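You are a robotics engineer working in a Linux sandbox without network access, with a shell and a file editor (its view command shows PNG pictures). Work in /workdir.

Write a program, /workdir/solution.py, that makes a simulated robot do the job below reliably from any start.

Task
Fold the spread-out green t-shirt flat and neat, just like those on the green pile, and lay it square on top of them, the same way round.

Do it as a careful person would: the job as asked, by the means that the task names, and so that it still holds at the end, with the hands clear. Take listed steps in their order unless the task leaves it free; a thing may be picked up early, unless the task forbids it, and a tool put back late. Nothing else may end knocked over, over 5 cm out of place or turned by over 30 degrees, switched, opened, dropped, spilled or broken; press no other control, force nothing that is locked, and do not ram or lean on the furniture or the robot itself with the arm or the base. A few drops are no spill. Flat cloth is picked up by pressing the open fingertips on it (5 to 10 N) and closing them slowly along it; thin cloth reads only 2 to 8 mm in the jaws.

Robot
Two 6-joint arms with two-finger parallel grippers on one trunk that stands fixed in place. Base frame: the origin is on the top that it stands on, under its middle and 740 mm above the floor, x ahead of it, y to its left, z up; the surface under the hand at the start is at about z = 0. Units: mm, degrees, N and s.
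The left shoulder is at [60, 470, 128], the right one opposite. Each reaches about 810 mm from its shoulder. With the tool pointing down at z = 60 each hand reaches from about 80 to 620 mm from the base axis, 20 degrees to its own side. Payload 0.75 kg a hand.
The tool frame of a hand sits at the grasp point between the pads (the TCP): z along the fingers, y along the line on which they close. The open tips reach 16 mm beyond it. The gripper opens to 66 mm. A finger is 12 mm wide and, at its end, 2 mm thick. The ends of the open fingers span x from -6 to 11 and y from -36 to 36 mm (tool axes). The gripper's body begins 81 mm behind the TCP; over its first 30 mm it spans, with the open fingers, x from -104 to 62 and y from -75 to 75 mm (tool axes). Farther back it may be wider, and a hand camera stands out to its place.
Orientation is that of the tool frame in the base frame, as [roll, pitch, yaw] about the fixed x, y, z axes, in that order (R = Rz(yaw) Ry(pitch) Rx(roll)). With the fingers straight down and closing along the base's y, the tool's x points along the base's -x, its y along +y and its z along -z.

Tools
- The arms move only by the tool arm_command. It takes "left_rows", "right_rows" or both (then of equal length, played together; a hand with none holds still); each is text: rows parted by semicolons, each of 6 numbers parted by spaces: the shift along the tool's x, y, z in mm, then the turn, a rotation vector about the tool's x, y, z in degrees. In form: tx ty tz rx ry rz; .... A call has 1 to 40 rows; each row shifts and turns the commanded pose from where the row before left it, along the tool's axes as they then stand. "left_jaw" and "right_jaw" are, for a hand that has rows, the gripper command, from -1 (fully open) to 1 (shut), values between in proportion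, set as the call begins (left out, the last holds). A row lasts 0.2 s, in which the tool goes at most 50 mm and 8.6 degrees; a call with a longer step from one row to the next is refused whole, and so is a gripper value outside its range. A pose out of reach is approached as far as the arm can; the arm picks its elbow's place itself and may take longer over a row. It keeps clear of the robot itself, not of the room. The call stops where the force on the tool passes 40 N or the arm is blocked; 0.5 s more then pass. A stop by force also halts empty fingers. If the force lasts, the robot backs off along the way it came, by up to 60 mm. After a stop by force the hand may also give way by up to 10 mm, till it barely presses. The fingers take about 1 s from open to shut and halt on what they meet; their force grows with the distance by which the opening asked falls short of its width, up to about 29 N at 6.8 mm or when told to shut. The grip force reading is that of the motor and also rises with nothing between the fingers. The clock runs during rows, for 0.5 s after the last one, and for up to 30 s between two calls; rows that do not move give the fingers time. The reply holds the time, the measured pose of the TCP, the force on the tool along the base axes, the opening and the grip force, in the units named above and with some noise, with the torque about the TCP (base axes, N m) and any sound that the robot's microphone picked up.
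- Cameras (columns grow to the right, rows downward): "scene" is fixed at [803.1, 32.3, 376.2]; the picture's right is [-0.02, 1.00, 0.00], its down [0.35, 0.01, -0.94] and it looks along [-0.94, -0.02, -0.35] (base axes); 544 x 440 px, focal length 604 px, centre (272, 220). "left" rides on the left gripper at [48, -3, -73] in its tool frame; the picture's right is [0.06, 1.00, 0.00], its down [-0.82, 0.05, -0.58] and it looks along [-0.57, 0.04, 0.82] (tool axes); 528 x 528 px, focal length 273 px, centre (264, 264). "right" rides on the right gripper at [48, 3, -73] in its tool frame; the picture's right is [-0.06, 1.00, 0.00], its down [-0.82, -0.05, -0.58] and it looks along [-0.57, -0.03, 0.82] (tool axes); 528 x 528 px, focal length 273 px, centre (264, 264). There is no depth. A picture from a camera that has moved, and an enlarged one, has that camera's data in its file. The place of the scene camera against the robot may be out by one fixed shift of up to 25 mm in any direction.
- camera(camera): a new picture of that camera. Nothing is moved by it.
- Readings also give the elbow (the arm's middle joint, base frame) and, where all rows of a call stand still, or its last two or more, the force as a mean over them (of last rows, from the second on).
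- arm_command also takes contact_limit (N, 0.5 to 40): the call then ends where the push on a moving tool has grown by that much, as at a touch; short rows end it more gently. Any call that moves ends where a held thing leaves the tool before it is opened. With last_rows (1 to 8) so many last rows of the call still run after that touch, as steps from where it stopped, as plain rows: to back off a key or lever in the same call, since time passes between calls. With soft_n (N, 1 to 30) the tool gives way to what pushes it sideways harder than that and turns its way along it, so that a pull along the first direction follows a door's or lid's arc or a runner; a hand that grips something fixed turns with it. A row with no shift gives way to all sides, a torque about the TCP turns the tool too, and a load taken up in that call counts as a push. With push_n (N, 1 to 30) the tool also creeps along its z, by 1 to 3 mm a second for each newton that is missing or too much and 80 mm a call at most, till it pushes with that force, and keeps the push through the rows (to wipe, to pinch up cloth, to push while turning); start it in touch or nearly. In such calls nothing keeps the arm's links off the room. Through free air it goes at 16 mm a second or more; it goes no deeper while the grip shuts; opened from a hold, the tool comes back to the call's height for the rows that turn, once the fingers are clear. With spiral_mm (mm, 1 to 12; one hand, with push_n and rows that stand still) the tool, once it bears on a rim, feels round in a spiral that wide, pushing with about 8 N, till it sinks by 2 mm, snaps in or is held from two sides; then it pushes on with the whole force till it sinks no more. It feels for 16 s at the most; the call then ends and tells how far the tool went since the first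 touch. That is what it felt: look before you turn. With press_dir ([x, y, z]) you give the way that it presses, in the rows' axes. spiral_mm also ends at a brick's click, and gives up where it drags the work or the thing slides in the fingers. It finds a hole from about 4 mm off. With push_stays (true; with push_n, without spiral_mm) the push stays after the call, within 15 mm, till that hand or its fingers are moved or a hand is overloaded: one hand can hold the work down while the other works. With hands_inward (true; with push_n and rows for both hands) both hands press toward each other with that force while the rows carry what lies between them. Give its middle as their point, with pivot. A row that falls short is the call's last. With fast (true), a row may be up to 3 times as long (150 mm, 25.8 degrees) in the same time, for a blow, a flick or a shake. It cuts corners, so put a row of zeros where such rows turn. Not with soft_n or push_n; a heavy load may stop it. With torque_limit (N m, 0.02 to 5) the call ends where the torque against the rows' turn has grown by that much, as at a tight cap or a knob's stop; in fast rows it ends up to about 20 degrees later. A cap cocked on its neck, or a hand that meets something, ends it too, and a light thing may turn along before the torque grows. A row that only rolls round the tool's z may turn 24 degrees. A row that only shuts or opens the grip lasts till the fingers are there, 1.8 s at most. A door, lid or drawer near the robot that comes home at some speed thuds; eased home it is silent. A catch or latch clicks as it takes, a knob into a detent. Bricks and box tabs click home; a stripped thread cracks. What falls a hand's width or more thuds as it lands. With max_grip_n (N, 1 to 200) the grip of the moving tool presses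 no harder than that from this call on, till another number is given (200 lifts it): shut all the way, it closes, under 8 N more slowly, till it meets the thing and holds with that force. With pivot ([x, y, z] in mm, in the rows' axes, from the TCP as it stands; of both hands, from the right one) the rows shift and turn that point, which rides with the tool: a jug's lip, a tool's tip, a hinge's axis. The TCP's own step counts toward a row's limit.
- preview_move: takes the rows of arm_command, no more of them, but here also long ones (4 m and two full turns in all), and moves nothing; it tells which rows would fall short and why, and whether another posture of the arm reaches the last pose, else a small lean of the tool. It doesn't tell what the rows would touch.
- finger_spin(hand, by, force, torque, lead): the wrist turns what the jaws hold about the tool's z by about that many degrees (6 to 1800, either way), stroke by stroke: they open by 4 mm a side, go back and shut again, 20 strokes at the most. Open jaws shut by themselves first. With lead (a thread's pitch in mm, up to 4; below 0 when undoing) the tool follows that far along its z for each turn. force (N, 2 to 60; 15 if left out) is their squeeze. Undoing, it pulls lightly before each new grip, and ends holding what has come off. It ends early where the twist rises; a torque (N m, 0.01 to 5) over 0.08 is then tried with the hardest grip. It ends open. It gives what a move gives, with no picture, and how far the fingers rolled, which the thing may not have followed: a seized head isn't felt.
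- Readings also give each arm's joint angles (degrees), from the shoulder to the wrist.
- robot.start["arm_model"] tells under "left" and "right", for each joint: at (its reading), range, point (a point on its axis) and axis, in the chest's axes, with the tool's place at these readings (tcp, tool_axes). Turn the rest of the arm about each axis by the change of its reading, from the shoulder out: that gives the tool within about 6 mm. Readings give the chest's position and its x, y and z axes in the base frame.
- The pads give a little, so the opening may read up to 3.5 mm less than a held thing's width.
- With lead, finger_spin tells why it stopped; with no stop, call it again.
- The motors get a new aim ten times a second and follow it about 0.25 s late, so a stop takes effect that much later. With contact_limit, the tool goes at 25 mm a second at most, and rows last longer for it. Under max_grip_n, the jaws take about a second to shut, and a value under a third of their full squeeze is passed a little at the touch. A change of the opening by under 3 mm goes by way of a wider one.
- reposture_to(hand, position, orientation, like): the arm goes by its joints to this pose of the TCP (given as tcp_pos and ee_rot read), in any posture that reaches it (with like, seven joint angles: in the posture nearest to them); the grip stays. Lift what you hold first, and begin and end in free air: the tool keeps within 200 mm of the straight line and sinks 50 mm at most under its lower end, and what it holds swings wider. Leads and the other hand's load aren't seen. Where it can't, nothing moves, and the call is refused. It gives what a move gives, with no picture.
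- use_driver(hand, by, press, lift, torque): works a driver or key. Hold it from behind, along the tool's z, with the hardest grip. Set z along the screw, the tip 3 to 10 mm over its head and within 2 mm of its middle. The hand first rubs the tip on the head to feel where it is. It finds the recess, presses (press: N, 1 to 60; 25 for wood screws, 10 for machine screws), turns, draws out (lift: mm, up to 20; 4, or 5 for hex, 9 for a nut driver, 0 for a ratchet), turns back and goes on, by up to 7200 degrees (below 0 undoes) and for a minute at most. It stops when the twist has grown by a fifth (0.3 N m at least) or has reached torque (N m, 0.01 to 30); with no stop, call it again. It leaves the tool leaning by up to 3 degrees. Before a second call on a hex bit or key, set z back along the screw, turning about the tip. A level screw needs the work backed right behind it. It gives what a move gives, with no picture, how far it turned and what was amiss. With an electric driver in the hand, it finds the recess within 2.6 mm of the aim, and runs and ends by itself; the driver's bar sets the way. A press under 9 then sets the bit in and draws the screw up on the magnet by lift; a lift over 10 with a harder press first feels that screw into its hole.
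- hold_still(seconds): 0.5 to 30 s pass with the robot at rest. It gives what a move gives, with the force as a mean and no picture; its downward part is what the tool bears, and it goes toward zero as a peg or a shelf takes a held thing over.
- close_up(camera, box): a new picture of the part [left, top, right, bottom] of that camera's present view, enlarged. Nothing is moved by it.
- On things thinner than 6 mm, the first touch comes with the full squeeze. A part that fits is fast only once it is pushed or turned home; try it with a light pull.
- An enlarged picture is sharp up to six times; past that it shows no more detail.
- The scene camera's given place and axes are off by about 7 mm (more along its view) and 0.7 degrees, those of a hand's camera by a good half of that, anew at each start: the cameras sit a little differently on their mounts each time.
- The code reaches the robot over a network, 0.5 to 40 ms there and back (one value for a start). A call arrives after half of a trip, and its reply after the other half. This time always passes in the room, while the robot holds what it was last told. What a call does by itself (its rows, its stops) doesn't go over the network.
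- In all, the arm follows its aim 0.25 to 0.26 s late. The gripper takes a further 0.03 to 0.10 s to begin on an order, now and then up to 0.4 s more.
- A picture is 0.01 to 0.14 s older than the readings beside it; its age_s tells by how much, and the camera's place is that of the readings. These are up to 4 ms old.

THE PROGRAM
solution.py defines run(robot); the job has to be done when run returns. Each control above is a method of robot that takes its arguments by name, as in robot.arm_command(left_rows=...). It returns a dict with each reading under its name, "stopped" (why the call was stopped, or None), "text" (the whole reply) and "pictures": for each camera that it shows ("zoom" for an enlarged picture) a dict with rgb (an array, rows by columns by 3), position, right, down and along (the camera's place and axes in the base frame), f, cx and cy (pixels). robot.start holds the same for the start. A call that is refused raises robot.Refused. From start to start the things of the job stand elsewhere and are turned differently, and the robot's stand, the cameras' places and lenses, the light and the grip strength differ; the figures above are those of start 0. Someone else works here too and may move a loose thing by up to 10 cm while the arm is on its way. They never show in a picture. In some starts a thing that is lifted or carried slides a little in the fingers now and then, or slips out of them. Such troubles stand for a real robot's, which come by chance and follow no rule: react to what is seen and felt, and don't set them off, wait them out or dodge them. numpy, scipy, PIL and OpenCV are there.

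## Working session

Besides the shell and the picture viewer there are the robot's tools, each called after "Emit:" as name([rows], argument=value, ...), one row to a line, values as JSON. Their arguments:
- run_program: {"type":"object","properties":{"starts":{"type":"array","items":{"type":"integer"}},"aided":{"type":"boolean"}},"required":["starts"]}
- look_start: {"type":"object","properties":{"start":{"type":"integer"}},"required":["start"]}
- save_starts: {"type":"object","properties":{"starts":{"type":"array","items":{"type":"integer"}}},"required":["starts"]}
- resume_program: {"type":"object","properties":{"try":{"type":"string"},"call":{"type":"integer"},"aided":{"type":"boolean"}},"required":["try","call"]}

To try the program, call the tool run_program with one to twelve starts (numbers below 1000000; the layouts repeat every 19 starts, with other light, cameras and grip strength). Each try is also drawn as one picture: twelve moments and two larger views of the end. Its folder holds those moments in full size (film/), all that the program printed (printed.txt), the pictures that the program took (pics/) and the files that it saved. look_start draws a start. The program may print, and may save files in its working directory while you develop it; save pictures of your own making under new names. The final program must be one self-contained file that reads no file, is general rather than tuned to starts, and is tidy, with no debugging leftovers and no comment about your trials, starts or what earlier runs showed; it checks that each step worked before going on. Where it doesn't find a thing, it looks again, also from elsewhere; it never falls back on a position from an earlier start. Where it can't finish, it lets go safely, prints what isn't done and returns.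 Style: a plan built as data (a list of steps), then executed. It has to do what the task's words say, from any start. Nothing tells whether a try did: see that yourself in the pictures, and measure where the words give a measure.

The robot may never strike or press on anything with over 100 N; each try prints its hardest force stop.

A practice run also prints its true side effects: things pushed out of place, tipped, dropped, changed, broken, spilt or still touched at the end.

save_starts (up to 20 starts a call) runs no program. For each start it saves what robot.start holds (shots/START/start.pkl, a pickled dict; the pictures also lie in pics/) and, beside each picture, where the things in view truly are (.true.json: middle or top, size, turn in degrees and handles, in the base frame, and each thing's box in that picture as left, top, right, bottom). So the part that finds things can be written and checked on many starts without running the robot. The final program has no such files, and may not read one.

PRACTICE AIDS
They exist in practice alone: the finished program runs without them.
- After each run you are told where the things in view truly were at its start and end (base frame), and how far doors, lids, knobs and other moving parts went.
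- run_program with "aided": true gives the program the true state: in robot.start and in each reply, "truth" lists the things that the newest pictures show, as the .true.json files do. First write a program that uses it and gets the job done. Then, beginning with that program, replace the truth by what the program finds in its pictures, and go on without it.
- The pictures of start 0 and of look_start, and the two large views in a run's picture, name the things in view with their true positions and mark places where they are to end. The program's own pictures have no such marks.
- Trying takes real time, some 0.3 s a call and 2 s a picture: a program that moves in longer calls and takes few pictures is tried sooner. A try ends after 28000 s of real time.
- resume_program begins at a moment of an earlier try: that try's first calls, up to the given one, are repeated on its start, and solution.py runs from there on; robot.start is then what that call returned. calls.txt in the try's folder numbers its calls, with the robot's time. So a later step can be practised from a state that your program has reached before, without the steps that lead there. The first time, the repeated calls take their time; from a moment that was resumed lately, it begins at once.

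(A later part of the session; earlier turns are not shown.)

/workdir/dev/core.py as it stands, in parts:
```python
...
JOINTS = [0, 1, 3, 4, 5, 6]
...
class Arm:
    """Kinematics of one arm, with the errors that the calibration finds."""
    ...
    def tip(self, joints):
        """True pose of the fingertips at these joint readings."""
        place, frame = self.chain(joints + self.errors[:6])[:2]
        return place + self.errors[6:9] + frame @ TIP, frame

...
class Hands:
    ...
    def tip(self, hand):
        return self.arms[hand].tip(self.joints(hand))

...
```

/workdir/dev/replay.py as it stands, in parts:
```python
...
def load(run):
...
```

```bash
cd /workdir; cat dev/core.py
```

```text
"""Fold the spread-out t-shirt like those on the pile and lay it on top of them."""
from collections import namedtuple
from functools import partial

import cv2
import numpy as np
from scipy.optimize import least_squares
from scipy.spatial import cKDTree
from scipy.spatial.transform import Rotation

HANDS = ("left", "right")
SIDE = {"left": 1.0, "right": -1.0}
UP = np.array([0.0, 0.0, 1.0])
DOWN = np.diag([-1.0, 1.0, -1.0])
TIP = np.array([2.5, 0.0, 16.0])
HAND_BALLS = np.array([(0, 0, -160, 70), (0, 40, -95, 60), (0, -40, -95, 60), (-70, 0, -115, 65), (50, 0, -80, 45),
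                       (0, 30, -45, 40), (0, -30, -45, 40), (0, 30, -5, 30), (0, -30, -5, 30)], float)
JOINTS = [0, 1, 3, 4, 5, 6]
FULL_OPENING = 66.0
CLOTH_Z = 3.0
SAG = 4.0
WRIST_TO_TIP = 216.0
EASY_REACH = 580.0
EASY_ROLL = 161.0


class Trouble(Exception):
    """A step did not work."""


# ---------------------------------------------------------------- geometry

def turn(vector):
    """Rotation matrix of a rotation vector given in degrees."""
    return cv2.Rodrigues(np.radians(np.asarray(vector, float)))[0]


def turn_of(matrix):
    return Rotation.from_matrix(matrix).as_rotvec(degrees=True)


def unit(vector):
    return np.asarray(vector, float) / np.linalg.norm(vector)


def heading(vector):
    return np.degrees(np.arctan2(vector[1], vector[0]))


def direction(angle):
    return np.array([np.cos(np.radians(angle)), np.sin(np.radians(angle))])


def at(point, z):
    return np.array([point[0], point[1], z], float)


def tool(yaw, lean=(0.0, 0.0)):
    """Fingers down, the camera facing along yaw, then the tips swung out by the vector lean."""
    return turn([lean[1], -lean[0], 0.0]) @ turn(UP * yaw) @ DOWN


def aside(hand):
    return np.array([340.0, SIDE[hand] * 320, 280.0]), tool(-SIDE[hand] * 80)


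def blend(a, b, share):
    return a[0] + (b[0] - a[0]) * share, turn(turn_of(b[1] @ a[1].T) * share) @ a[1]


def edge_distance(points, polygon):
    """Signed distance of points from a closed polygon."""
    side = np.roll(polygon, -1, 0) - polygon
    offset = points[:, None] - polygon
    share = np.clip((offset * side).sum(-1) / (side * side).sum(-1), 0, 1)
    offset = offset - share[..., None] * side
    nearest = (offset * offset).sum(-1).argmin(1)
    offset, side = offset[np.arange(len(points)), nearest], side[nearest]
    return np.hypot(*offset.T) * np.sign(side[:, 0] * offset[:, 1] - side[:, 1] * offset[:, 0])


# ---------------------------------------------------------------- arms

class Arm:
    """Kinematics of one arm, with the errors that the calibration finds."""

    ERROR_SPREAD = np.array([0.6, 0.6, 0.6, 2.5, 2.5, 3.0] + [5.0] * 3 + [2.5] * 3 + [0.3] * 3)

    def __init__(self, start, hand):
        model, chest = start["arm_model"][hand], np.array(start["chest position"])
        self.hand = hand
        self.home = np.array(model["at"])[JOINTS]
        self.limits = np.array(model["range"])[JOINTS]
        self.points = np.array(model["point"])[JOINTS] + chest
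        self.axes = np.array([unit(model["axis"][j]) for j in JOINTS])
        self.tcp = np.array(model["tcp"]) + chest
        self.frame = Rotation.from_matrix(np.array(model["tool_axes"]).T).as_matrix()
        self.shoulder = self.points[1]
        self.errors = np.zeros(15)

    def chain(self, joints):
        """The TCP pose as the motors reckon it, and the joints' points and axes."""
        frame, shift, points, axes = np.eye(3), np.zeros(3), [], []
        for point, axis, angle in zip(self.points, self.axes, joints - self.home):
            points.append(frame @ point + shift)
            axes.append(frame @ axis)
            frame = frame @ turn(axis * angle)
            shift = points[-1] - frame @ point
        return frame @ self.tcp + shift, frame @ self.frame, np.array(points), np.array(axes)

    def solve(self, pose, joints):
        """Joint angles near the given ones for a TCP pose, or None if there are none."""
        for _ in range(40):
            place, frame, points, axes = self.chain(joints)
            miss = np.r_[pose[0] - place, 3.5 * turn_of(pose[1] @ frame.T)]
            if np.linalg.norm(miss) < 0.05:
                return joints
            jacobian = np.c_[np.radians(np.cross(axes, place - points)), 3.5 * axes].T
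            step = np.linalg.solve(jacobian.T @ jacobian + 0.01 * np.eye(6), jacobian.T @ miss)
            joints = joints + step * min(1.0, 20.0 / np.abs(step).max())
        return None

    def tip(self, joints):
        """True pose of the fingertips at these joint readings."""
        place, frame = self.chain(joints + self.errors[:6])[:2]
        return place + self.errors[6:9] + frame @ TIP, frame

    def balls(self, joints):
        """Centres and radii of balls that enclose the forearm and the hand."""
        place, frame, points = self.chain(joints + self.errors[:6])[:3]
        centres = np.vstack([np.linspace(points[2], points[4], 8), place + HAND_BALLS[:, :3] @ frame.T])
        return centres, np.r_[[60.0] * 8, HAND_BALLS[:, 3]]

    def joints_for(self, tip, near, margin=3.0):
        """Joint readings that truly put the fingertips at a pose, or None if out of reach."""
        joints = self.solve((tip[0] - tip[1] @ TIP - self.errors[6:9], tip[1]), near + self.errors[:6])
        if joints is None:
            return None
        joints = joints - self.errors[:6]
        inside = (joints > self.limits[:, 0] + margin) & (joints < self.limits[:, 1] - margin)
        return joints if inside.all() else None


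class Hands:
    """Moves the fingertips along true paths in the base frame."""

    def __init__(self, robot):
        self.robot = robot
        self.reading = robot.start
        self.arms = {hand: Arm(robot.start, hand) for hand in HANDS}
        self.aim = {hand: self.unsagged(hand) for hand in HANDS}
        self.trail = []

    def unsagged(self, hand):
        """What the arm was last told, judged from where it rests: it sags a little below that."""
        joints = self.joints(hand)
        place, frame = self.arms[hand].chain(joints)[:2]
        if np.linalg.norm(turn_of(frame @ DOWN.T)) < 2.0:
            frame = DOWN
        found = self.arms[hand].solve((place + SAG * UP, frame), joints)
        return joints if found is None else found

    def joints(self, hand):
        frame = Rotation.from_euler("xyz", self.reading[hand + "_ee_rot"], degrees=True).as_matrix()
        coarse = np.array(self.reading[hand + "_joint angles"])[JOINTS]
        fine = self.arms[hand].solve((np.array(self.reading[hand + "_tcp_pos"]), frame), coarse)
        return fine if fine is not None and np.abs(fine - coarse).max() < 1 else coarse

    def tip(self, hand):
        return self.arms[hand].tip(self.joints(hand))

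    def aimed_tip(self, hand):
        return self.arms[hand].tip(self.aim[hand])

    def settle_aim(self, hand):
        """A push leaves the aim as far down as the tool has crept."""
        place, frame = self.aimed_tip(hand)
        joints = self.arms[hand].joints_for((at(place, self.tip(hand)[0][2]), frame), self.aim[hand], 0.0)
        self.aim[hand] = self.joints(hand) if joints is None else joints

    def play(self, tracks, **options):
        """Runs tracks of joint angles, one for each hand and all of one length."""
        count = len(next(iter(tracks.values())))
        for first in range(0, count, 40):
            rows = {}
            for hand, track in tracks.items():
                part = [self.aim[hand]] + list(track[first:first + 40])
                poses = [self.arms[hand].chain(joints)[:2] for joints in part]
                steps = [np.r_[a[1].T @ (b[0] - a[0]), turn_of(a[1].T @ b[1])] for a, b in zip(poses, poses[1:])]
                rows[hand + "_rows"] = ";".join(" ".join(f"{v:.3f}" for v in step) for step in steps)
                self.aim[hand] = part[-1]
            self.reading = self.robot.arm_command(**rows, **options)
            if self.reading["stopped"] or any("out of reach" in key for key in self.reading):
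                for hand in tracks:
                    self.aim[hand] = self.joints(hand)
                raise Trouble(f"a move was cut short ({self.reading['stopped'] or 'out of reach'})")

    def follow(self, paths, speed=150.0, **options):
        """Leads the fingertips through lists of poses, in step with each other."""
        tracks = {hand: [] for hand in paths}
        before = {hand: self.aimed_tip(hand) for hand in paths}
        for poses in zip(*paths.values()):
            after = dict(zip(paths, poses))
            rows = max(max(np.linalg.norm(after[h][0] - before[h][0]) / (0.2 * speed),
                           np.linalg.norm(turn_of(after[h][1] @ before[h][1].T)) / 8.0) for h in paths)
            rows = max(1, int(np.ceil(rows - 0.01)))
            for hand, track in tracks.items():
                for row in range(1, rows + 1):
                    pose = blend(before[hand], after[hand], row / rows)
                    joints = self.arms[hand].joints_for(pose, track[-1] if track else self.aim[hand])
                    if joints is None:
                        raise Trouble(f"the {hand} hand cannot reach {pose[0].round()}")
                    track.append(joints)
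            before = after
        self.play(tracks, **options)

    def posture(self, hand, pose):
        """Joint angles for a pose with the elbow up and the wrist bent down, or None."""
        arm = self.arms[hand]
        swing = -SIDE[hand] * heading(pose[0] - arm.shoulder)
        roll = (swing + SIDE[hand] * heading(-pose[1][:, 0]) + 180) % 360 - 180
        for guess in (roll, roll - 360 * np.sign(roll)):
            joints = arm.joints_for(pose, np.array([swing, 0.0, 90.0, 0.0, 80.0, guess]))
            if joints is not None and joints[4] > 5:
                return joints
        return None

    def travel(self, poses, **options):
        """Takes empty hands to poses by their joints, on the simplest route that keeps them apart."""
        goals = {hand: self.posture(hand, pose) for hand, pose in poses.items()}
        for hand, goal in goals.items():
            if goal is None:
                raise Trouble(f"the {hand} hand cannot reach {poses[hand][0].round()}")
        sides = {hand: self.posture(hand, aside(hand)) for hand in HANDS}
        routes = [first + then for first in [[]] + orders(sides) for then in orders(goals)]
        for leg in min(routes, key=lambda route: self.crowding(route) + 3 * len(route)):
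            self.swing(leg, **options)

    def crowding(self, route):
        """How much closer than they should the arms come to each other along a route."""
        joints, gaps = dict(self.aim), []
        for leg in route:
            goals = {**joints, **leg}
            gaps += [self.gap({hand: joints[hand] + share * (goals[hand] - joints[hand]) for hand in HANDS})
                     for share in np.linspace(0, 1, 21)[1:-1]]
            joints = goals
        return (np.maximum(10.0 - np.array(gaps), 0.0) ** 2).sum()

    def gap(self, joints):
        (left, left_radii), (right, right_radii) = (self.arms[hand].balls(joints[hand]) for hand in HANDS)
        return (np.linalg.norm(left[:, None] - right, axis=2) - left_radii[:, None] - right_radii).min()

    def swing(self, goals, **options):
        options = {key: value for key, value in options.items() if key.split("_")[0] in goals}
        for count in range(1, 120):
            tracks = {hand: np.linspace(self.aim[hand], goal, count + 1) for hand, goal in goals.items()}
            if all(self.is_gentle(hand, track) for hand, track in tracks.items()):
                break
        self.play({hand: track[1:] for hand, track in tracks.items()}, **options)

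    def is_gentle(self, hand, track):
        if np.abs(track[1] - track[0]).max() > 12:
            return False
        poses = [self.arms[hand].chain(joints)[:2] for joints in track]
        return all(np.linalg.norm(b[0] - a[0]) < 48 and np.linalg.norm(turn_of(a[1].T @ b[1])) < 8.4
                   for a, b in zip(poses, poses[1:]))

    def stay(self, hands, rows=1, **options):
        self.play({hand: [self.aim[hand]] * rows for hand in hands}, **options)


def orders(goals):
    """The ways in which hands can go to their goals: together or one after the other."""
    singly = [{hand: goal} for hand, goal in goals.items()]
    return [[goals], singly, singly[::-1]]


def jaws(hands, opening):
    return {hand + "_jaw": 1.0 - 2.0 * opening / FULL_OPENING for hand in hands}


# ---------------------------------------------------------------- pictures

FINGER_IN_PICTURE = np.array([[0, 215], [182, 186], [203, 240], [135, 450], [120, 528], [0, 528]]) / 528.0


class View:
    """A picture of a hand camera, sorted into cloth, background and what the robot hides."""

    def __init__(self, hands, hand):
        picture = hands.robot.camera(camera=hand)["pictures"][hand]
        self.arm, self.joints = hands.arms[hand], hands.joints(hand)
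        self.rgb, self.focal = picture["rgb"], picture["f"]
        self.middle = np.array([picture["cx"], picture["cy"]])
        place, frame = self.arm.chain(self.joints)[:2]
        axes = Rotation.from_matrix(np.c_[picture["right"], picture["down"], picture["along"]]).as_matrix()
        self.mount = frame.T @ (picture["position"] - place), frame.T @ axes
        red, green, blue = cv2.split(cv2.GaussianBlur(self.rgb.astype(np.float32), (0, 0), 0.8))
        self.cloth = ((green - red) > 0.11 * (green + red + 20)) & (green > blue)
        self.print = self.enclosed() & (red > 0.62 * green) & (red > 0.8 * np.median(np.r_[green[self.cloth], 255]))
        self.hidden = np.zeros(self.cloth.shape, np.uint8)
        for finger in (FINGER_IN_PICTURE, FINGER_IN_PICTURE * [-1, 1] + [1, 0]):
            cv2.fillPoly(self.hidden, [np.int32(finger * self.cloth.shape[::-1])], 1)
        other = HANDS[hand == "left"]
        self.hide_arm(hands.arms[other], hands.joints(other))

    def outlines(self):
        lines = cv2.findContours(self.cloth.astype(np.uint8), cv2.RETR_EXTERNAL, cv2.CHAIN_APPROX_NONE)[0]
        return [line[:, 0] for line in lines if cv2.contourArea(line) > 600]

    def enclosed(self):
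        """All that lies well within the outlines of the cloth."""
        filled = cv2.fillPoly(np.zeros(self.cloth.shape, np.uint8), self.outlines(), 1)
        return cv2.erode(filled, np.ones((9, 9), np.uint8)) > 0

    def hide_points(self, points):
        pixels, depth = self.project(points)
        if (depth > 20).sum() > 2:
            cv2.fillConvexPoly(self.hidden, cv2.convexHull(np.int32(np.clip(pixels[depth > 20], -9e3, 9e3))), 1)

    def hide_arm(self, arm, joints):
        for centre, radius in zip(*arm.balls(joints)):
            pixel, depth = self.project(centre)
            if depth > radius and np.abs(pixel).max() < 2000:
                cv2.circle(self.hidden, tuple(int(v) for v in pixel), int(1.2 * self.focal * radius / depth), 1, -1)

    def camera(self, errors=None):
        errors = self.arm.errors if errors is None else errors
        place, frame = self.arm.chain(self.joints + errors[:6])[:2]
        return place + errors[6:9] + frame @ (self.mount[0] + errors[9:12]), frame @ turn(errors[12:]) @ self.mount[1]

    def project(self, points):
        place, axes = self.camera()
        local = (points - place) @ axes
        return self.middle + self.focal * local[..., :2] / np.maximum(local[..., 2:], 1.0), local[..., 2]

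    def on_plane(self, pixels, z, errors=None):
        place, axes = self.camera(errors)
        rays = np.c_[(pixels - self.middle) / self.focal, np.ones(len(pixels))] @ axes.T
        return place[:2] + rays[:, :2] * ((z - place[2]) / np.minimum(rays[:, 2:], -1e-3))

    def sample(self, image, points, outside=0):
        pixels, depth = self.project(points)
        pixels[depth < 20] = -9
        pixels = np.clip(pixels - 0.5, -9, 9999).astype(np.float32)
        return cv2.remap(np.float32(image), pixels[..., 0], pixels[..., 1], cv2.INTER_LINEAR, borderValue=outside)

    def edge_pixels(self):
        """Pixels on the outer edge of the cloth that nothing hides."""
        pixels = np.vstack(self.outlines() + [np.zeros((0, 2), int)])
        blocked = cv2.dilate(self.hidden, np.ones((5, 5), np.uint8), borderValue=1)
        return pixels[blocked[pixels[:, 1], pixels[:, 0]] == 0] + 0.5


class TopView:
    """Several views merged on a level plane; rows run along x and columns along y."""

    CORNER = np.array([-80.0, -500.0])
    SIZE = np.array([780.0, 1300.0])

    def __init__(self, views, z=CLOTH_Z, cell=2.0, agreement=0.5):
        self.cell = cell
        cells = np.stack(np.indices((self.SIZE / cell).astype(int)), -1)
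        points = np.dstack([self.place(cells), np.full(cells.shape[:2], z)])
        votes, weight = 0.0, 0.0
        for view in views:
            offset = points - view.camera()[0]
            sharpness = (offset[..., 2] ** 2 / (offset * offset).sum(-1)) ** 3
            share = (view.sample(view.hidden, points, 1) == 0) * sharpness
            votes = votes + share * view.sample(view.cloth, points)
            weight = weight + share
        self.seen = weight > 0.004
        self.cloth = self.seen & (votes > agreement * weight)

    def place(self, cells):
        return self.CORNER + np.asarray(cells) * self.cell

    def cells(self, places):
        return (np.asarray(places) - self.CORNER) / self.cell

    def erase(self, polygon, margin):
        """Takes away the cloth within a polygon and a margin round it."""
        corners, mask = [np.int32(self.cells(polygon)[:, ::-1].round())], self.cloth.astype(np.uint8)
        self.cloth = cv2.polylines(cv2.fillPoly(mask, corners, 0), corners, True, 0, int(2 * margin / self.cell)) > 0

    def patches(self, least_area=8000.0):
        """Outlines of the pieces of cloth, the largest first."""
        mask = cv2.morphologyEx(self.cloth.astype(np.uint8), cv2.MORPH_OPEN, np.ones((3, 3), np.uint8))
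        lines = cv2.findContours(mask, cv2.RETR_EXTERNAL, cv2.CHAIN_APPROX_NONE)[0]
        lines = sorted(lines, key=cv2.contourArea, reverse=True)
        return [self.place(line[:, 0, ::-1]) for line in lines if cv2.contourArea(line) * self.cell ** 2 > least_area]


# ---------------------------------------------------------------- the shirt

class Frame:
    """A place and heading on the table: u runs along the heading, v to its left."""

    def __init__(self, origin, angle):
        self.origin, self.angle = np.array(origin, float), angle
        self.axes = np.array([direction(angle), direction(angle + 90)])

    def world(self, local):
        return self.origin + np.asarray(local, float) @ self.axes

    def local(self, world):
        return (np.asarray(world)[..., :2] - self.origin) @ self.axes.T


# Half the outline of a common t-shirt in units of its length, from the hem's middle round to the neck's.
TEE = np.array([[0, 0], [0, 0.37], [0.59, 0.37], [0.55, 0.46], [0.76, 0.57], [0.85, 0.42], [0.90, 0.33],
                [0.975, 0.145], [1.0, 0.12], [0.975, 0.075], [0.965, 0]])
HEM_CORNER, ARMPIT, CUFF_LOW, CUFF_TOP, SHOULDER, NECK_PEAK = 1, 2, 3, 4, 6, 8


def whole(half):
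    return np.vstack([half, half[-2:0:-1] * [1, -1]])


def find_tee(views, halves):
    """The frame and half outline, out of those offered, that best cover the cloth."""
    top = TopView(views, cell=10.0)
    evidence = np.float32(np.where(top.cloth, 1.0, -1.0) * top.seen)
    best = (-np.inf, None, None)
    for half in halves:
        centre = np.array([half[:, 0].max() / 2, 0.0])
        for angle in range(-180, 180, 6):
            corners = Frame((0, 0), angle).world(whole(half) - centre) / top.cell + 40
            stencil = cv2.fillPoly(np.zeros((81, 81), np.float32), [np.int32(corners[:, ::-1] * 16)], 1.0, shift=4)
            _, score, _, cell = cv2.minMaxLoc(cv2.filter2D(evidence, -1, stencil, borderType=cv2.BORDER_CONSTANT))
            score /= stencil.sum() ** 0.5
            if score > best[0]:
                best = score, Frame(top.place(cell[::-1]) - centre[0] * direction(angle), angle), half
    return best[1:]


def calibrate(arms, views):
    """Fits the errors of both arms together with the spread shirt's frame and outline."""
    frame, guess = find_tee(views, [TEE * length for length in (380, 415, 450, 490, 530)])
    edges = []
    for view in views:
        pixels = view.edge_pixels()
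        pixels = pixels[np.abs(edge_distance(frame.local(view.on_plane(pixels, CLOTH_Z)), whole(guess))) < 70]
        edges.append(pixels[::max(1, len(pixels) // 70)])

    def unpack(x):
        errors = dict(zip(HANDS, x[:30].reshape(2, 15) * Arm.ERROR_SPREAD))
        half = guess * (1 + 0.05 * x[33]) + 5.0 * x[34:].reshape(-1, 2) * (guess != 0)
        return errors, Frame(frame.origin + 30 * x[30:32], frame.angle + 5 * x[32]), half

    def misses(x):
        errors, shirt, half = unpack(x)
        points = [view.on_plane(pixels, CLOTH_Z, errors[view.arm.hand]) for view, pixels in zip(views, edges)]
        return edge_distance(shirt.local(np.vstack(points)), whole(half))

    x = np.zeros(34 + guess.size)
    for spread in (20.0, 8.0, 3.0, 1.5):
        def cost(x):
            miss = misses(x) / spread
            return np.r_[0.6 * np.sign(miss) * np.sqrt(np.log1p(miss * miss)), x]
        x = least_squares(cost, x, method="lm", max_nfev=10 * len(x), xtol=1e-3, ftol=1e-3).x
    errors, shirt, half = unpack(x)
    for hand in HANDS:
        arms[hand].errors = errors[hand]
    fits = [np.median(np.abs(part)) if len(part) else np.inf
            for part in np.split(misses(x), np.cumsum([len(pixels) for pixels in edges])[:-1])]
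    return shirt, half, np.array(fits)
```

```bash
cd /workdir; cat dev/devlog.py; cat dev/exp.py; cat dev/build.sh; cat dev/check.sh
```

```text
import os, re, time, pickle, traceback
np.set_printoptions(linewidth=200, suppress=True, precision=1)
START = int(os.getcwd().split('start')[-1].split('_')[0]) if 'start' in os.getcwd() else -1
SPY = None
def freeze(o):
    if type(o).__name__ in ('Frame', 'Pile'): return ('OBJ', type(o).__name__, {k: freeze(v) for k, v in vars(o).items()})
    return o
def thaw(o):
    if isinstance(o, tuple) and len(o) == 3 and isinstance(o[0], str) and o[0] == 'OBJ':
        x = object.__new__(globals()[o[1]]); vars(x).update({k: thaw(v) for k, v in o[2].items()}); return x
    return o
class Spy:
    def __init__(s, robot):
        s.r = robot; s.start = robot.start; s.Refused = robot.Refused; s.log = []; s.hands = None; s.n = 0; s.t0 = time.time(); s.states = {}; s.state = None
        if robot.start.get('t', 0) > 0:
            L = pickle.load(open(f'/workdir/runs/{RESUME[0]}_start{START}/log.pkl', 'rb')); s.start = L['start']; s.state = L['states'][RESUME[1]]
            s.n = s.state['n']; s.log = L['log'][:s.n]
    def __getattr__(s, name):
        def call(**kw):
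            r = getattr(s.r, name)(**kw); s.n += 1
            s.log.append((name, kw, dict(r), {h: q.copy() for h, q in s.hands.aim.items()} if s.hands else None))
            return r
        return call
    def save(s, **extra):
        pickle.dump(dict(start=dict(s.start), log=s.log, states=s.states, **extra), open('log.pkl', 'wb'))
def note(hands, text):
    line = f"[{SPY.n}] {text} "
    if hands:
        r = hands.reading; line += f"t={r['t']}"
        for h in HANDS:
            if hands.tip(h)[0][2] < 250 or 'up' in text: line += f" | {h[0]} {hands.tip(h)[0]} aim {hands.aimed_tip(h)[0]} Fz {r[h+'_contact_force'][2]} w {r[h+'_width']}"
    if 'LOOK' in text:
        for t in SPY.log[-1][2].get('truth') or []:
            if 'own_corners' in t: line += f" TRUE top {t['top_z']} mid {t['centre']} neck {t['neck']} own {t['own_corners']} corners {t['corners']}".replace('.0', '')
        tr = SPY.log[-1][2].get('truth') or []; sh = [t for t in tr if 'own_corners' in t]; pl = [t for t in tr if 'size' in t]
        if sh and pl and sh[0]['centre'][2] > 45:
            p = max(pl, key=lambda t: t['centre'][2]); f = Frame(p['centre'][:2], (p['yaw'] + 180) % 180 - 90); t = sh[0]
            line = f"[{SPY.n}] {text} ONPILE top {t['top_z']} pile {p['centre'][:2]} {f.angle} neck {f.local(t['neck']).round()} corners {f.local(t['corners']).round().tolist()} hem {f.local(t['own_corners'][:2]).round().tolist()}".replace('.0', '').replace(', ', ' ')
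    with open('notes.txt', 'a') as f: f.write(' '.join(line.split()).replace('[ ', '[') + ' \n')
def scene(hands, name):
    rgb = hands.robot.camera(camera='scene')['pictures']['scene']['rgb']; cv2.imwrite('s_' + name + '.png', rgb[..., ::-1])
def shot(hands, name, hand='right'):
    rgb = hands.robot.camera(camera=hand)['pictures'][hand]['rgb']; cv2.imwrite('s_' + name + '.png', rgb[..., ::-1])
def profile(job, name):
    c = job.pile.frame.origin; side = 1 if c[1] > 300 else -1
    job.hands.travel({'left': (at(c - [0, side * 260], 230), tool(side * 90, (0, side * 30)))})
    job.hands.travel({'left': (at(c - [0, side * 240], 130), tool(side * 90, (0, side * 30)))})
    rgb = job.hands.robot.close_up(camera='left', box=[144, 144, 384, 384])['pictures']['zoom']['rgb']; cv2.imwrite('s_' + name + '.png', rgb[..., ::-1])
    job.hands.travel({'left': (at(c - [0, side * 260], 230), tool(side * 90, (0, side * 30)))})
_run, _perform, _Hands = run, perform, Hands
def run(robot):
    global SPY, Hands, perform
    SPY = Spy(robot); hands = SPY.hands = _Hands(SPY); Hands = lambda robot: hands
    globals().update(variant(START)); note(None, f'T {variant(START)}')
    def perform(job, step, troubles):
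        k = PLAN.index(step)
        if SPY.state:
            if k < RESUME[1]: return
            s = SPY.state; SPY.state = None; hands.aim = s['aim']; hands.reading = s['reading']; vars(job).update({k: thaw(v) for k, v in s['job'].items()})
            for h in HANDS: hands.arms[h].errors = s['errors'][h]
        SPY.states[k] = dict(n=SPY.n, aim=dict(hands.aim), reading=dict(hands.reading), errors={h: hands.arms[h].errors for h in HANDS},
                             job={k: freeze(v) for k, v in vars(job).items() if k != 'hands'})
        note(None, f'STEP {k}')
        try: _perform(job, step, troubles)
        except troubles as e: note(hands, f'TROUBLE {e}'); raise
    try: _run(SPY)
    except Exception: print(traceback.format_exc()[-600:])
    finally: SPY.save(errors={h: hands.arms[h].errors for h in HANDS})
RESUME = ('018', 5)
def variant(start):
    k = (start - 191) % 12
    return dict(SWERVE=(5.0, 35.0, 60.0)[k % 3], SWERVE_TURN=(0.0, 12.0)[k // 3 % 2], LAST_TAUT=(-2.0, 3.0)[k // 6])
cd /workdir/dev; cat core.py steps.py devlog.py exp.py > ../solution.py
sh /workdir/dev/build.sh; cd /workdir; python3 dev/dry.py "$@" | tee /tmp/o; for d in $(grep -o '/tmp/tmp[^ ]*' /tmp/o); do python3 dev/clear.py $d | tr ";" "\n" | awk "\$NF<25 || \$3<50" | tr "\n" ";"; echo; done
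```

```bash
cd /workdir; sed -n 340,445p dev/steps.py; cat dev/skew.py; cat dev/stat.py; cat dev/ends.py
```

```text
ROLL_HEIGHT = 105.0
SHIFT, SKEW = -5.0, -2.0
# Where the cross fold is left between the two quarter turns, and where both hands reach the pile.
SIDEWAYS = Frame((258.0, 45.0), 90.0)
PILE_WITHIN_REACH = 190.0


class Job:
    """What is known of the shirt and the pile.

    The shirt's frame has u running from the hem to the collar while it lies spread face up,
    from the collar to the hem once it lies face down, and from the collar to the cross fold at last."""

    def __init__(self, hands):
        self.hands, self.attempt = hands, 0
        self.frame = self.half = self.outline = self.pile = self.pile_home = None
        self.level = CLOTH_Z

    @property
    def length(self):
        return self.half[NECK_PEAK, 0]

    def points(self):
        return self.frame.local(self.outline)

    def way(self, angle):
        return direction(self.frame.angle + angle)

    def view(self, hand):
        view = View(self.hands, hand)
        view.hide_points(self.pile.box(10))
        return view

    def see_shirt(self, level):
        """The outline of the shirt on the table, whose edge lies at about this level."""
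        for stations in (OVERVIEW, SURVEY):
            views = look_from(self.hands, stations)
            for view in views:
                view.hide_points(self.pile.box(10))
            patches = TopView(views, level, 1.5).patches()
            if patches:
                return patches[0]
        raise Trouble("the shirt is not to be seen")

    def see_pile(self, near):
        """The top of the pile, sought at a place and then on either side of it."""
        for shift in (0.0, -70.0, 70.0):
            try:
                pile = Pile(look_down_on(self.hands, near + [0, shift]), near + [0, shift])
                note(None, f"pile {pile.frame.origin} {pile.frame.angle:.1f} {pile.length:.0f} {pile.width:.0f} {pile.top}")
                return pile
            except Trouble as trouble:
                reason = trouble
        raise reason

    def accept(self, frame, outline, level):
        self.frame, self.outline, self.level = frame, outline, level

    def find_again(self):
        """Finds the pile and the shirt afresh, and makes sure that the shirt has kept its shape."""
        if self.pile is None or self.outline is None:
            return
        self.pile = self.see_pile(self.pile.frame.origin)
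        shape, outline = self.points()[::6], self.see_shirt(self.level)
        guess = Frame(self.frame.origin + middle_of(outline) - middle_of(self.outline), self.frame.angle)
        frame = fit_outline(outline[::3], shape, guess)
        note(None, f"again {np.percentile(np.abs(edge_distance(frame.local(outline), shape)), [50, 80, 95])}")
        if np.percentile(np.abs(edge_distance(frame.local(outline), shape)), 80) > 20:
            raise Trouble("the shirt has lost its shape")
        self.accept(frame, outline, self.level)


def survey(job):
    """Finds the spread shirt, the errors of the arms and the pile; each new attempt looks from higher up."""
    stations = [(np.add(place, [0, 0, 20 * job.attempt]), yaw, lean) for place, yaw, lean in SURVEY]
    views = look_from(job.hands, stations)
    frame, job.half, fits = calibrate(job.hands.arms, views)
    note(job.hands, f"fits {fits}")
    if np.sort(fits)[-2] > 3.0:
        raise Trouble("the views of the shirt do not agree")
    corners = frame.world(whole(job.half))
    top = TopView(views, 30.0, 4.0, agreement=0.7)
    top.erase(corners, 30.0)
    patches = top.patches()
    if not patches:
        raise Trouble("the pile is not to be seen")
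    job.pile = job.see_pile(middle_of(patches[0]))
    sides = zip(corners, np.roll(corners, -1, 0))
    job.accept(frame, np.vstack([np.linspace(a, b, 200, endpoint=False) for a, b in sides]), CLOTH_Z)


def face_down_frame(job):
    """Where the shirt is to lie face down: clear of the trunk and of the pile."""
    return Frame((NECK_X, min(0.0, job.pile.box(0)[:, 1].min() - PILE_GAP - job.half[HEM_CORNER, 1])), 0.0)


def turn_over(job):
    """Hangs the shirt from its shoulders and lays it face down with the collar toward the robot."""
    hands, shirt = job.hands, job.frame
    top_edge = job.half[CUFF_TOP:NECK_PEAK][::-1]
    v = job.half[HEM_CORNER, 1] + 29
    u = np.interp(v, top_edge[:, 1], top_edge[:, 0])
    held = pinch(job, {hand: Grip(shirt.world([u, side * v]), job.way(180 + side * 12), shirt.angle - side * 78, 40, 27)
                       for hand, side in SIDE.items()})
    span = np.linalg.norm(held["left"] - held["right"]) / 2
    start = (held["left"] + held["right"]) / 2
import sys,re,glob,numpy as np
np.set_printoptions(precision=2,suppress=True,linewidth=200)
R=[]
for d in sorted(sum([glob.glob(f'/workdir/runs/{a}_start*') for a in sys.argv[1:]],[])):
    N=open(d+'/notes.txt').read()
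    m=re.findall(r'LOOK laid ONPILE top \S+ pile \[.*?\] (\S+) neck \[(\S+) (\S+)\] corners (\[\[.*?\]\]) hem (\[\[.*?\]\])',N)
    if not m: continue
    c=np.array(eval(m[0][3].replace(' ',','))); c=c[np.argsort(-c[:,0])]; fold=c[:2][np.argsort(c[:2,1])]; rear=c[2:][np.argsort(c[2:,1])]; hem=np.array(eval(m[0][4].replace(' ',',')))
    fin=[rear[:,1].mean()-fold[:,1].mean(),float(m[0][2])-fold[:,1].mean(),hem[:,1].mean()-fold[:,1].mean(),fold[0,0]-fold[1,0]]
    out=[]
    for name,A in (('bundle',np.array([[-1,0],[0,-1]])),('turned',np.array([[0,1],[-1,0]]))):
        n,o,t=re.findall(r'LOOK '+name+r' .*?neck (\[.*?\]) own (\[\[.*?\]\]) corners (\[\[.*?\]\])',N)[-1]; n=np.array(eval(n))[:2]@A.T; t=np.array(eval(t))[:,:2]@A.T; o=np.array(eval(o))[:2,:2]@A.T
        t=t[np.argsort(-t[:,0])]; f=t[:2][np.argsort(t[:2,1])]; out+=[t[2:,1].mean()-f[:,1].mean(),n[1]-f[:,1].mean(),o[:,1].mean()-f[:,1].mean(),f[0,0]-f[1,0]]
    s=re.findall(r'shut t=\S+ \| l \[(\S+) (\S+) .*? r \[(\S+) (\S+) ',N)[-1]; pin=float(s[3])-float(s[1])
    s=re.findall(r'down t=\S+ \| l \[(\S+) (\S+) .*? r \[(\S+) (\S+) ',N)[-1]; dn=float(s[2])-float(s[0])
    pa=float(re.findall(r'\] pile \[.*?\] (\S+)',N)[2]); R.append(out+[pin,dn,pa-float(m[0][0])]+fin)
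    print(d[-12:],'bundle',np.round(out[:4]),'turned',np.round(out[4:]),f'pinch {pin:4.0f} down {dn:4.0f} ang {pa:4.1f} {m[0][0]:>3} final',np.round(fin))
R=np.array(R); print('mean',R.mean(0).round(1)); print('std ',R.std(0).round(1)); print(np.corrcoef(R.T)[-4:-1])
import sys,re,glob
for d in sorted(glob.glob(f'/workdir/runs/{sys.argv[1]}_start*'),key=lambda d:int(d.split('start')[1].split('_')[0])):
    N=open(d+'/notes.txt').read(); f=lambda p: re.findall(p,N)
    print('==',d.split('start')[1],f(r'T \{(.*)\}')[0].replace("'",''),'| tops',*f(r'TRUE top (\d+)'),'| w',*f(r'down t=.*? w (\S+) .* w (\S+)')[4:],'|',*f(r'END (.*)'),*f(r'TROUBLE (.*?) t='))
    for x in f(r'LOOK laid ONPILE (.*)'): print('    ',re.sub(r'pile \[.*?\] \S+ ','',x))
    for k in sys.argv[2:]:
        for x in f(r'\] ('+k+r'.*)'): print('    ',x[:170].replace(', ',' '))
"""ends.py RUN... : for each try the bundle, the turned bundle, the shirt on the pile from above (pile's true outline in red) and from the side."""
import sys; sys.path.insert(0,'/workdir/dev')
from ortho import *
import re,glob
os.path.exists('/workdir/pics/t.png') and os.remove('/workdir/pics/t.png')
S=205; rows=[]
runs=[os.path.basename(d) for a in sys.argv[1:] for d in sorted(glob.glob(f'/workdir/runs/{a}*' if '_' not in a else f'/workdir/runs/{a}'),key=lambda d:int(d.split('start')[1].split('_')[0]))]
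def fit(im): return cv2.resize(np.ascontiguousarray(im),(S,S),interpolation=cv2.INTER_AREA)
for run in runs:
    H,V,L=cached(run); notes=open(f'/workdir/runs/{run}/notes.txt').read(); ims=[]
    def upto(name):
        m=re.findall(r'\[(\d+)\][^\n]*LOOK '+name+' ',notes)
        return [v for v in V if v.n<=int(m[-1])] if m else None
    for name,z,box in (('bundle',18,(40,340,-150,150)),('turned',22,(105,405,-215,85))):
        vs=upto(name); im=np.zeros((S,S,3),np.uint8)
        if vs:
            if name=='bundle':
                m=re.findall(r'LOOK bundle.*?mid \[(\S+), (\S+),',notes)
                if m: y=float(m[-1][1]); x=float(m[-1][0]); box=(x-150,x+150,y-150,y+150)
            im=fit(merged(vs[-4:],z,box,1.2))
        ims.append(label(im,run[4:]+' '+name))
    vs=upto('laid'); im=np.zeros((S,S,3),np.uint8)
    if vs:
        m=re.findall(r'LOOK laid ONPILE top \S+ pile \[(\S+) (\S+)\] (\S+)',notes); c=[float(x) for x in m[-1]] if m else None
        if c is None: c=[float(x) for x in re.findall(r'pile \[\s*(\S+)\s+(\S+)\s*\] (\S+)',notes[:notes.rindex('LOOK laid')])[-2]]
        box=(c[0]-150,c[0]+150,c[1]-150,c[1]+150); a,b=(ortho(v,82,box,1.0) for v in vs[-2:])
        if vs[-2].camera()[0][1]<vs[-1].camera()[0][1]: a,b=b,a
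        im=np.hstack([a[:,:150],b[:,150:]]); im=np.uint8(np.clip(im*(np.array([55,125,75])/np.median(vs[-1].rgb[vs[-1].cloth],0)),0,255))
        P=Frame(c[:2],c[2]).world(np.array([[1,1],[1,-1],[-1,-1],[-1,1]])*[114.5,94.5]); cv2.polylines(im,[np.int32(np.c_[box[3]-P[:,1],box[1]-P[:,0]])],True,(255,0,0),1); im=fit(im)
    ims.append(im); f=f'/workdir/runs/{run}/s_laid.png'
    ims.append(fit(np.uint8(255*(cv2.imread(f)[::-1,::-1,::-1]/255.)**0.75)) if os.path.exists(f) else np.zeros((S,S,3),np.uint8))
    rows.append(np.hstack(ims))
sheet(rows,2 if len(rows)>1 else 1,'/workdir/pics/t.png'); print('ok')
```

```bash
cd /workdir; ls runs | tail -14; cat runs/036_start204/notes.txt | tail -22 | cut -c1-400; cat runs/036_start204/printed.txt | tail
```

```text
035_start201
035_start202
036_start203
036_start204
036_start205
036_start206
036_start207
036_start208
036_start209
036_start210
036_start211
036_start212
036_start213
036_start214
[88] LOOK side1 t=142.6 TRUE top 38 mid [266, 7, 8] neck [70, -2, 2] own [[481, 47, 20], [484, -14, 19], [194, 29, 16], [171, -32, 13]] corners [[494, -75, 2], [490, 103, 5], [73, 87, 7], [76, -80, 14]] 
[88] slid [2.2 -1.6] -0.5 over 94 edges [[87, 93, 94, 95, 99, 97, 93], [86, 94, 93, 91, 91, 90, 90]] 
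[88] STEP 4 
[90] sighted left n 24 miss 2.3 shift 3.1 
[91] sighted right n 23 miss 3.3 shift 4.7 
[95] shut t=152.2 | l [94.1 70.6 10.9] aim [92.8 70.5 10.9] Fz 12.1 w 2.9 | r [89.8 -69.4 14.2] aim [90.3 -68.6 17.8] Fz 3.8 w 49.9 
[97] shut t=155.7 | l [94.1 70.5 10.8] aim [92.8 70.5 10.9] Fz 12.4 w 2.9 | r [94.1 -66.5 11.4] aim [90.3 -68.6 11.4] Fz 9.1 w 3.5 
[99] down t=162.1 | l [489. 89.2 18.6] aim [497.7 87.3 29. ] Fz 4.2 w 2.6 | r [495.4 -41. 18.3] aim [502.9 -45.5 29. ] Fz 3.8 w 3.3 
[108] LOOK bundle t=171.3 TRUE top 39 mid [394, 13, 14] neck [505, 26, 2] own [[475, 53, 17], [481, -10, 9], [379, 34, 5], [413, -15, 18]] corners [[486, -77, 13], [494, 98, 14], [303, 108, 12], [313, -85, 30]] 
[108] size [220.2 195.4] mid [143.1 -2.5] 
[108] STEP 5 
[111] sighted left n 21 miss 2.5 shift -2.4 
[112] sighted right n 23 miss 1.8 shift 2.3 
[116] shut t=185.5 | l [332.5 81. 11.1] aim [341.6 82. 11.1] Fz 9.7 w 7.7 | r [318.6 -63.6 18.1] aim [320.3 -65.5 25. ] Fz 4.4 w 56.1 
[118] shut t=189.3 | l [332.7 80.8 11.1] aim [341.6 82. 11.1] Fz 9.3 w 7.7 | r [342.3 -60.3 14.6] aim [345.3 -64.9 14.6] Fz 8.9 w 7.3 
[121] down t=196.2 | l [320.1 25.3 12.7] aim [328.6 24.7 24. ] Fz 2.6 w 7.0 | r [187.5 31.2 15.7] aim [191.2 34.7 24. ] Fz 4.1 w 6.4 
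[131] LOOK turned t=208.7 TRUE top 35 mid [253, -51, 13] neck [257, -161, 3] own [[288, -139, 16], [230, -142, 10], [278, -41, 5], [226, -70, 20]] corners [[345, -148, 19], [342, 38, 7], [154, 36, 4], [165, -147, 15]] 
[131] size [216. 198.] mid [114.3 -2.2] 
[131] STEP 6 
[137] pile [330.6 509.9] 0.9 220 182 56.0 
[140] RETRY a move was cut short (stopped in row 32 (left hand): the force on the tool passed its limit at 40 N (the readings are from after the stop); the commanded pose is now the measured one) t=235.2 | l [326.3 308.6 6.1] aim [326.3 308.6 6.1] Fz -2.1 w 66.0 
[160] TROUBLE no folded shirt shows its print there t=276.6 
While trying to draw the pile within reach: a move was cut short (stopped in row 32 (left hand): the force on the tool passed its limit at 40 N (the readings are from after the stop); the commanded pose is now the measured one).
Gave up, as no folded shirt shows its print there. Not done: draw the pile within reach; lay the shirt on the pile; put the pile back; take the hands clear.
```

```bash
cd /workdir; cat > dev/push.py <<'EOF'
import sys,re,glob,pickle,numpy as np
sys.path.insert(0,'/workdir/dev')
np.set_printoptions(precision=1,suppress=True,linewidth=200)
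exec(open('/workdir/dev/core.py').read())
for d in sys.argv[1:]:
    L=pickle.load(open(f'/workdir/runs/{d}/log.pkl','rb')); N=open(f'/workdir/runs/{d}/notes.txt').read()
    arm=Arm(L['start'],'left'); arm.errors=L['errors']['left']
    st=dict((int(b),int(a)) for a,b in re.findall(r'\[(\d+)\] STEP (\d+)',N))
    print('==',d)
    for k in (6,8):
        if k not in st: continue
        for i in range(st[k],min(st.get(k+1,len(L['log'])),len(L['log']))):
            n,kw,r,aim=L['log'][i]
            if n!='arm_command' or 'left_rows' not in kw: continue
            j=np.array(r['left_joint angles'])[JOINTS]; p=arm.tip(j)[0]
            if p[2]<60: print(k,i+1,len(kw['left_rows'].split(';')),'tip',p,'aim',arm.tip(aim['left'])[0],'F',r['left_contact_force'],'T',r['left_wrist_torque'],'j',j,str(r['stopped'])[:40],[(t['centre'],t.get('yaw')) for t in r.get('truth') or [] if 'size' in t][:3])
EOF
python3 dev/push.py 036_start204 036_start205 036_start203 | cut -c1-330; sed -n 325,341p dev/steps.py; grep -i -A12 "true\|side" runs/036_start204/*.txt | grep -v notes | head -30 | cut -c1-300
```

```text
== 036_start204
6 139 5 tip [327.6 638.1  28.5] aim [328.7 635.8  30. ] F [0.7, 1.3, 3.3] T [-0.11, 0.19, -0.1] j [ -45.4   15.6  111.6   21.4   74.3 -143.8] None [([318.0, 515.0, 31.0], 91.0), ([324.0, 509.0, 52.0], 90.0), ([315.0, 511.0, 10.0], 89.0)]
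6 140 32 tip [327.1 309.    6.4] aim [329.2 285.9  11.6] F [-1.1, -0.9, -2.1] T [0.05, -0.16, 0.16] j [  13.6    2.8  136.1   42.7   41.9 -105.5] stopped in row 32 (left hand): the force [([310.0, 208.0, 31.0], 94.0), ([307.0, 206.0, 10.0], 93.0), ([316.0, 208.0, 52.0], 94.0)]
6 141 1 tip [327.1 309.    6.4] aim [326.3 308.6   6.1] F [2.0, -0.1, -1.1] T [0.06, -0.13, 0.09] j [  13.6    2.8  136.1   42.7   41.9 -105.5] None [([310.0, 208.0, 31.0], 94.0), ([307.0, 206.0, 10.0], 93.0), ([316.0, 208.0, 52.0], 94.0)]
== 036_start205
6 141 5 tip [375.8 536.4  26.1] aim [377.4 536.   30. ] F [-0.2, 0.2, 2.6] T [-0.05, 0.12, -0.11] j [ -27.8   13.   115.9   29.1   68.1 -130.7] None [([368.0, 415.0, 31.0], 91.0), ([374.0, 409.0, 52.0], 90.0)]
6 142 24 tip [370.5 289.    7.4] aim [377.9 286.2  14. ] F [-5.5, 4.2, 2.1] T [0.0, 0.16, -0.14] j [  14.3   10.5  124.4   41.3   46.3 -102.2] None [([361.0, 192.0, 31.0], 92.0), ([368.0, 189.0, 52.0], 91.0)]
8 182 5 tip [368.1  62.2  22. ] aim [377.4  61.1  30. ] F [-8.0, 11.2, 0.5] T [0.22, 0.03, 0.02] j [ 57.7  50.1  49.8 -11.1  97.1 149.1] None [([379.0, 188.0, 52.0], 91.0), ([358.0, 189.0, 10.0], 91.0), ([362.0, 191.0, 31.0], 92.0)]
8 183 24 tip [378.5 309.2   6.5] aim [385.9 313.8  18.3] F [7.0, -7.0, -3.1] T [0.09, 0.13, 0.08] j [ 37.1  24.2 102.5 -17.3  75.3 139.5] None [([366.0, 404.0, 10.0], 90.0), ([367.0, 404.0, 31.0], 90.0), ([383.0, 400.0, 52.0], 90.0)]
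== 036_start203
6 141 5 tip [373.8 538.2  28.3] aim [375.3 532.8  30. ] F [1.1, 1.4, 3.2] T [-0.04, 0.11, -0.1] j [ -27.5   11.9  117.1   24.4   67.  -134.2] None [([368.0, 415.0, 31.0], 91.0), ([374.0, 409.0, 52.0], 90.0), ([365.0, 411.0, 10.0], 89.0)]
6 142 24 tip [371.  294.8   5.3] aim [376.1 285.7  11.1] F [-4.8, 3.1, 1.9] T [0.03, 0.15, -0.12] j [  14.9   10.1  125.6   36.6   44.9 -105.6] None [([364.0, 202.0, 31.0], 93.0), ([360.0, 200.0, 10.0], 93.0), ([371.0, 201.0, 52.0], 93.0)]
8 182 5 tip [380.5  80.8  22.2] aim [384.1  72.7  30. ] F [-7.0, 10.1, 0.5] T [0.03, -0.04, -0.02] j [ 57.1  49.2  52.1 -15.9  96.7 146.7] None [([381.0, 201.0, 52.0], 92.0), ([364.0, 201.0, 31.0], 93.0), ([360.0, 199.0, 10.0], 93.0)]
8 183 23 tip [380.8 313.5   7.5] aim [385.9 311.   17.4] F [6.9, -7.3, -2.5] T [0.03, 0.17, 0.15] j [ 38.1  23.9 103.1 -22.3  74.6 137.3] None [([353.0, 411.0, 31.0], 91.0), ([351.0, 411.0, 10.0], 91.0), ([370.0, 409.0, 52.0], 90.0)]
        steer(self.hands, self.stage(target.world([-15, 0]), target.angle, z, lean, LAST_TAUT), speed=90.0)
        let_go(self.hands, 44, 20 * target.axes[0], 0.8)


# ---------------------------------------------------------------- the job

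NECK_X = 74.0
PILE_GAP = 70.0
FAR_REACH = 722.0
# Cloth that goes into the round of a fold: at the hem, at the sleeve and across the shirt.
HEM_ALLOWANCE, SLEEVE_ALLOWANCE, CROSS_ALLOWANCE = 4.0, 20.0, 52.0
TOW_INSET = 18.0
LAST_TAUT = -2.0
SWERVE = 40.0
SWERVE_TURN = 10.0
ROLL_HEIGHT = 105.0
SHIFT, SKEW = -5.0, -2.0
```

```bash
cd /workdir; ls runs/036_start204; tail -25 runs/036_start204/calls.txt | cut -c1-200; sed -n 308,326p dev/steps.py
```

```text
calls.txt
film
film.png
log.pkl
notes.txt
pics
printed.txt
solution.py
139 228.1 s arm_command
140 235.2 s arm_command
141 235.9 s arm_command
142 237.5 s arm_command
143 242.8 s arm_command
144 242.8 s camera
145 244.5 s arm_command
146 244.5 s camera
147 249.9 s arm_command
148 250.0 s camera
149 255.7 s arm_command
150 255.7 s camera
151 257.4 s arm_command
152 257.4 s camera
153 262.9 s arm_command
154 262.9 s camera
155 269.0 s arm_command
156 269.0 s camera
157 270.9 s arm_command
158 270.9 s camera
159 276.6 s arm_command
160 276.6 s camera
161 277.7 s arm_command
162 278.4 s arm_command
163 281.1 s arm_command
        pinch(job, self.grips)
        tips = [hands.tip(hand)[0][:2] for hand in HANDS]
        self.span = np.linalg.norm(tips[0] - tips[1]) / 2
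        self.start = Frame(np.mean(tips, 0), frame.angle)

    def stage(self, place, angle, z, lean=0.0, taut=3.0):
        """The middle of the fold at a place, with the shirt heading along angle."""
        poses = {}
        for hand, side in SIDE.items():
            tip = at(Frame(place, angle + self.line).world([0, side * (self.span + taut)]), z)
            yaw = side * min(side * (angle - 90), EASY_ROLL + side * heading(tip - self.hands.arms[hand].shoulder))
            tilt = self.grips[hand].lean * direction(angle - 90) - lean * direction(angle)
            poses[hand] = reaching(self.hands, hand, tip, yaw, tilt)
        return poses

    def set_down(self, target, z, lean):
        """Leaves the fold's edge at the target's origin."""
        steer(self.hands, self.stage(target.world([-15, 0]), target.angle, z, lean, LAST_TAUT), speed=90.0)
        let_go(self.hands, 44, 20 * target.axes[0], 0.8)
```

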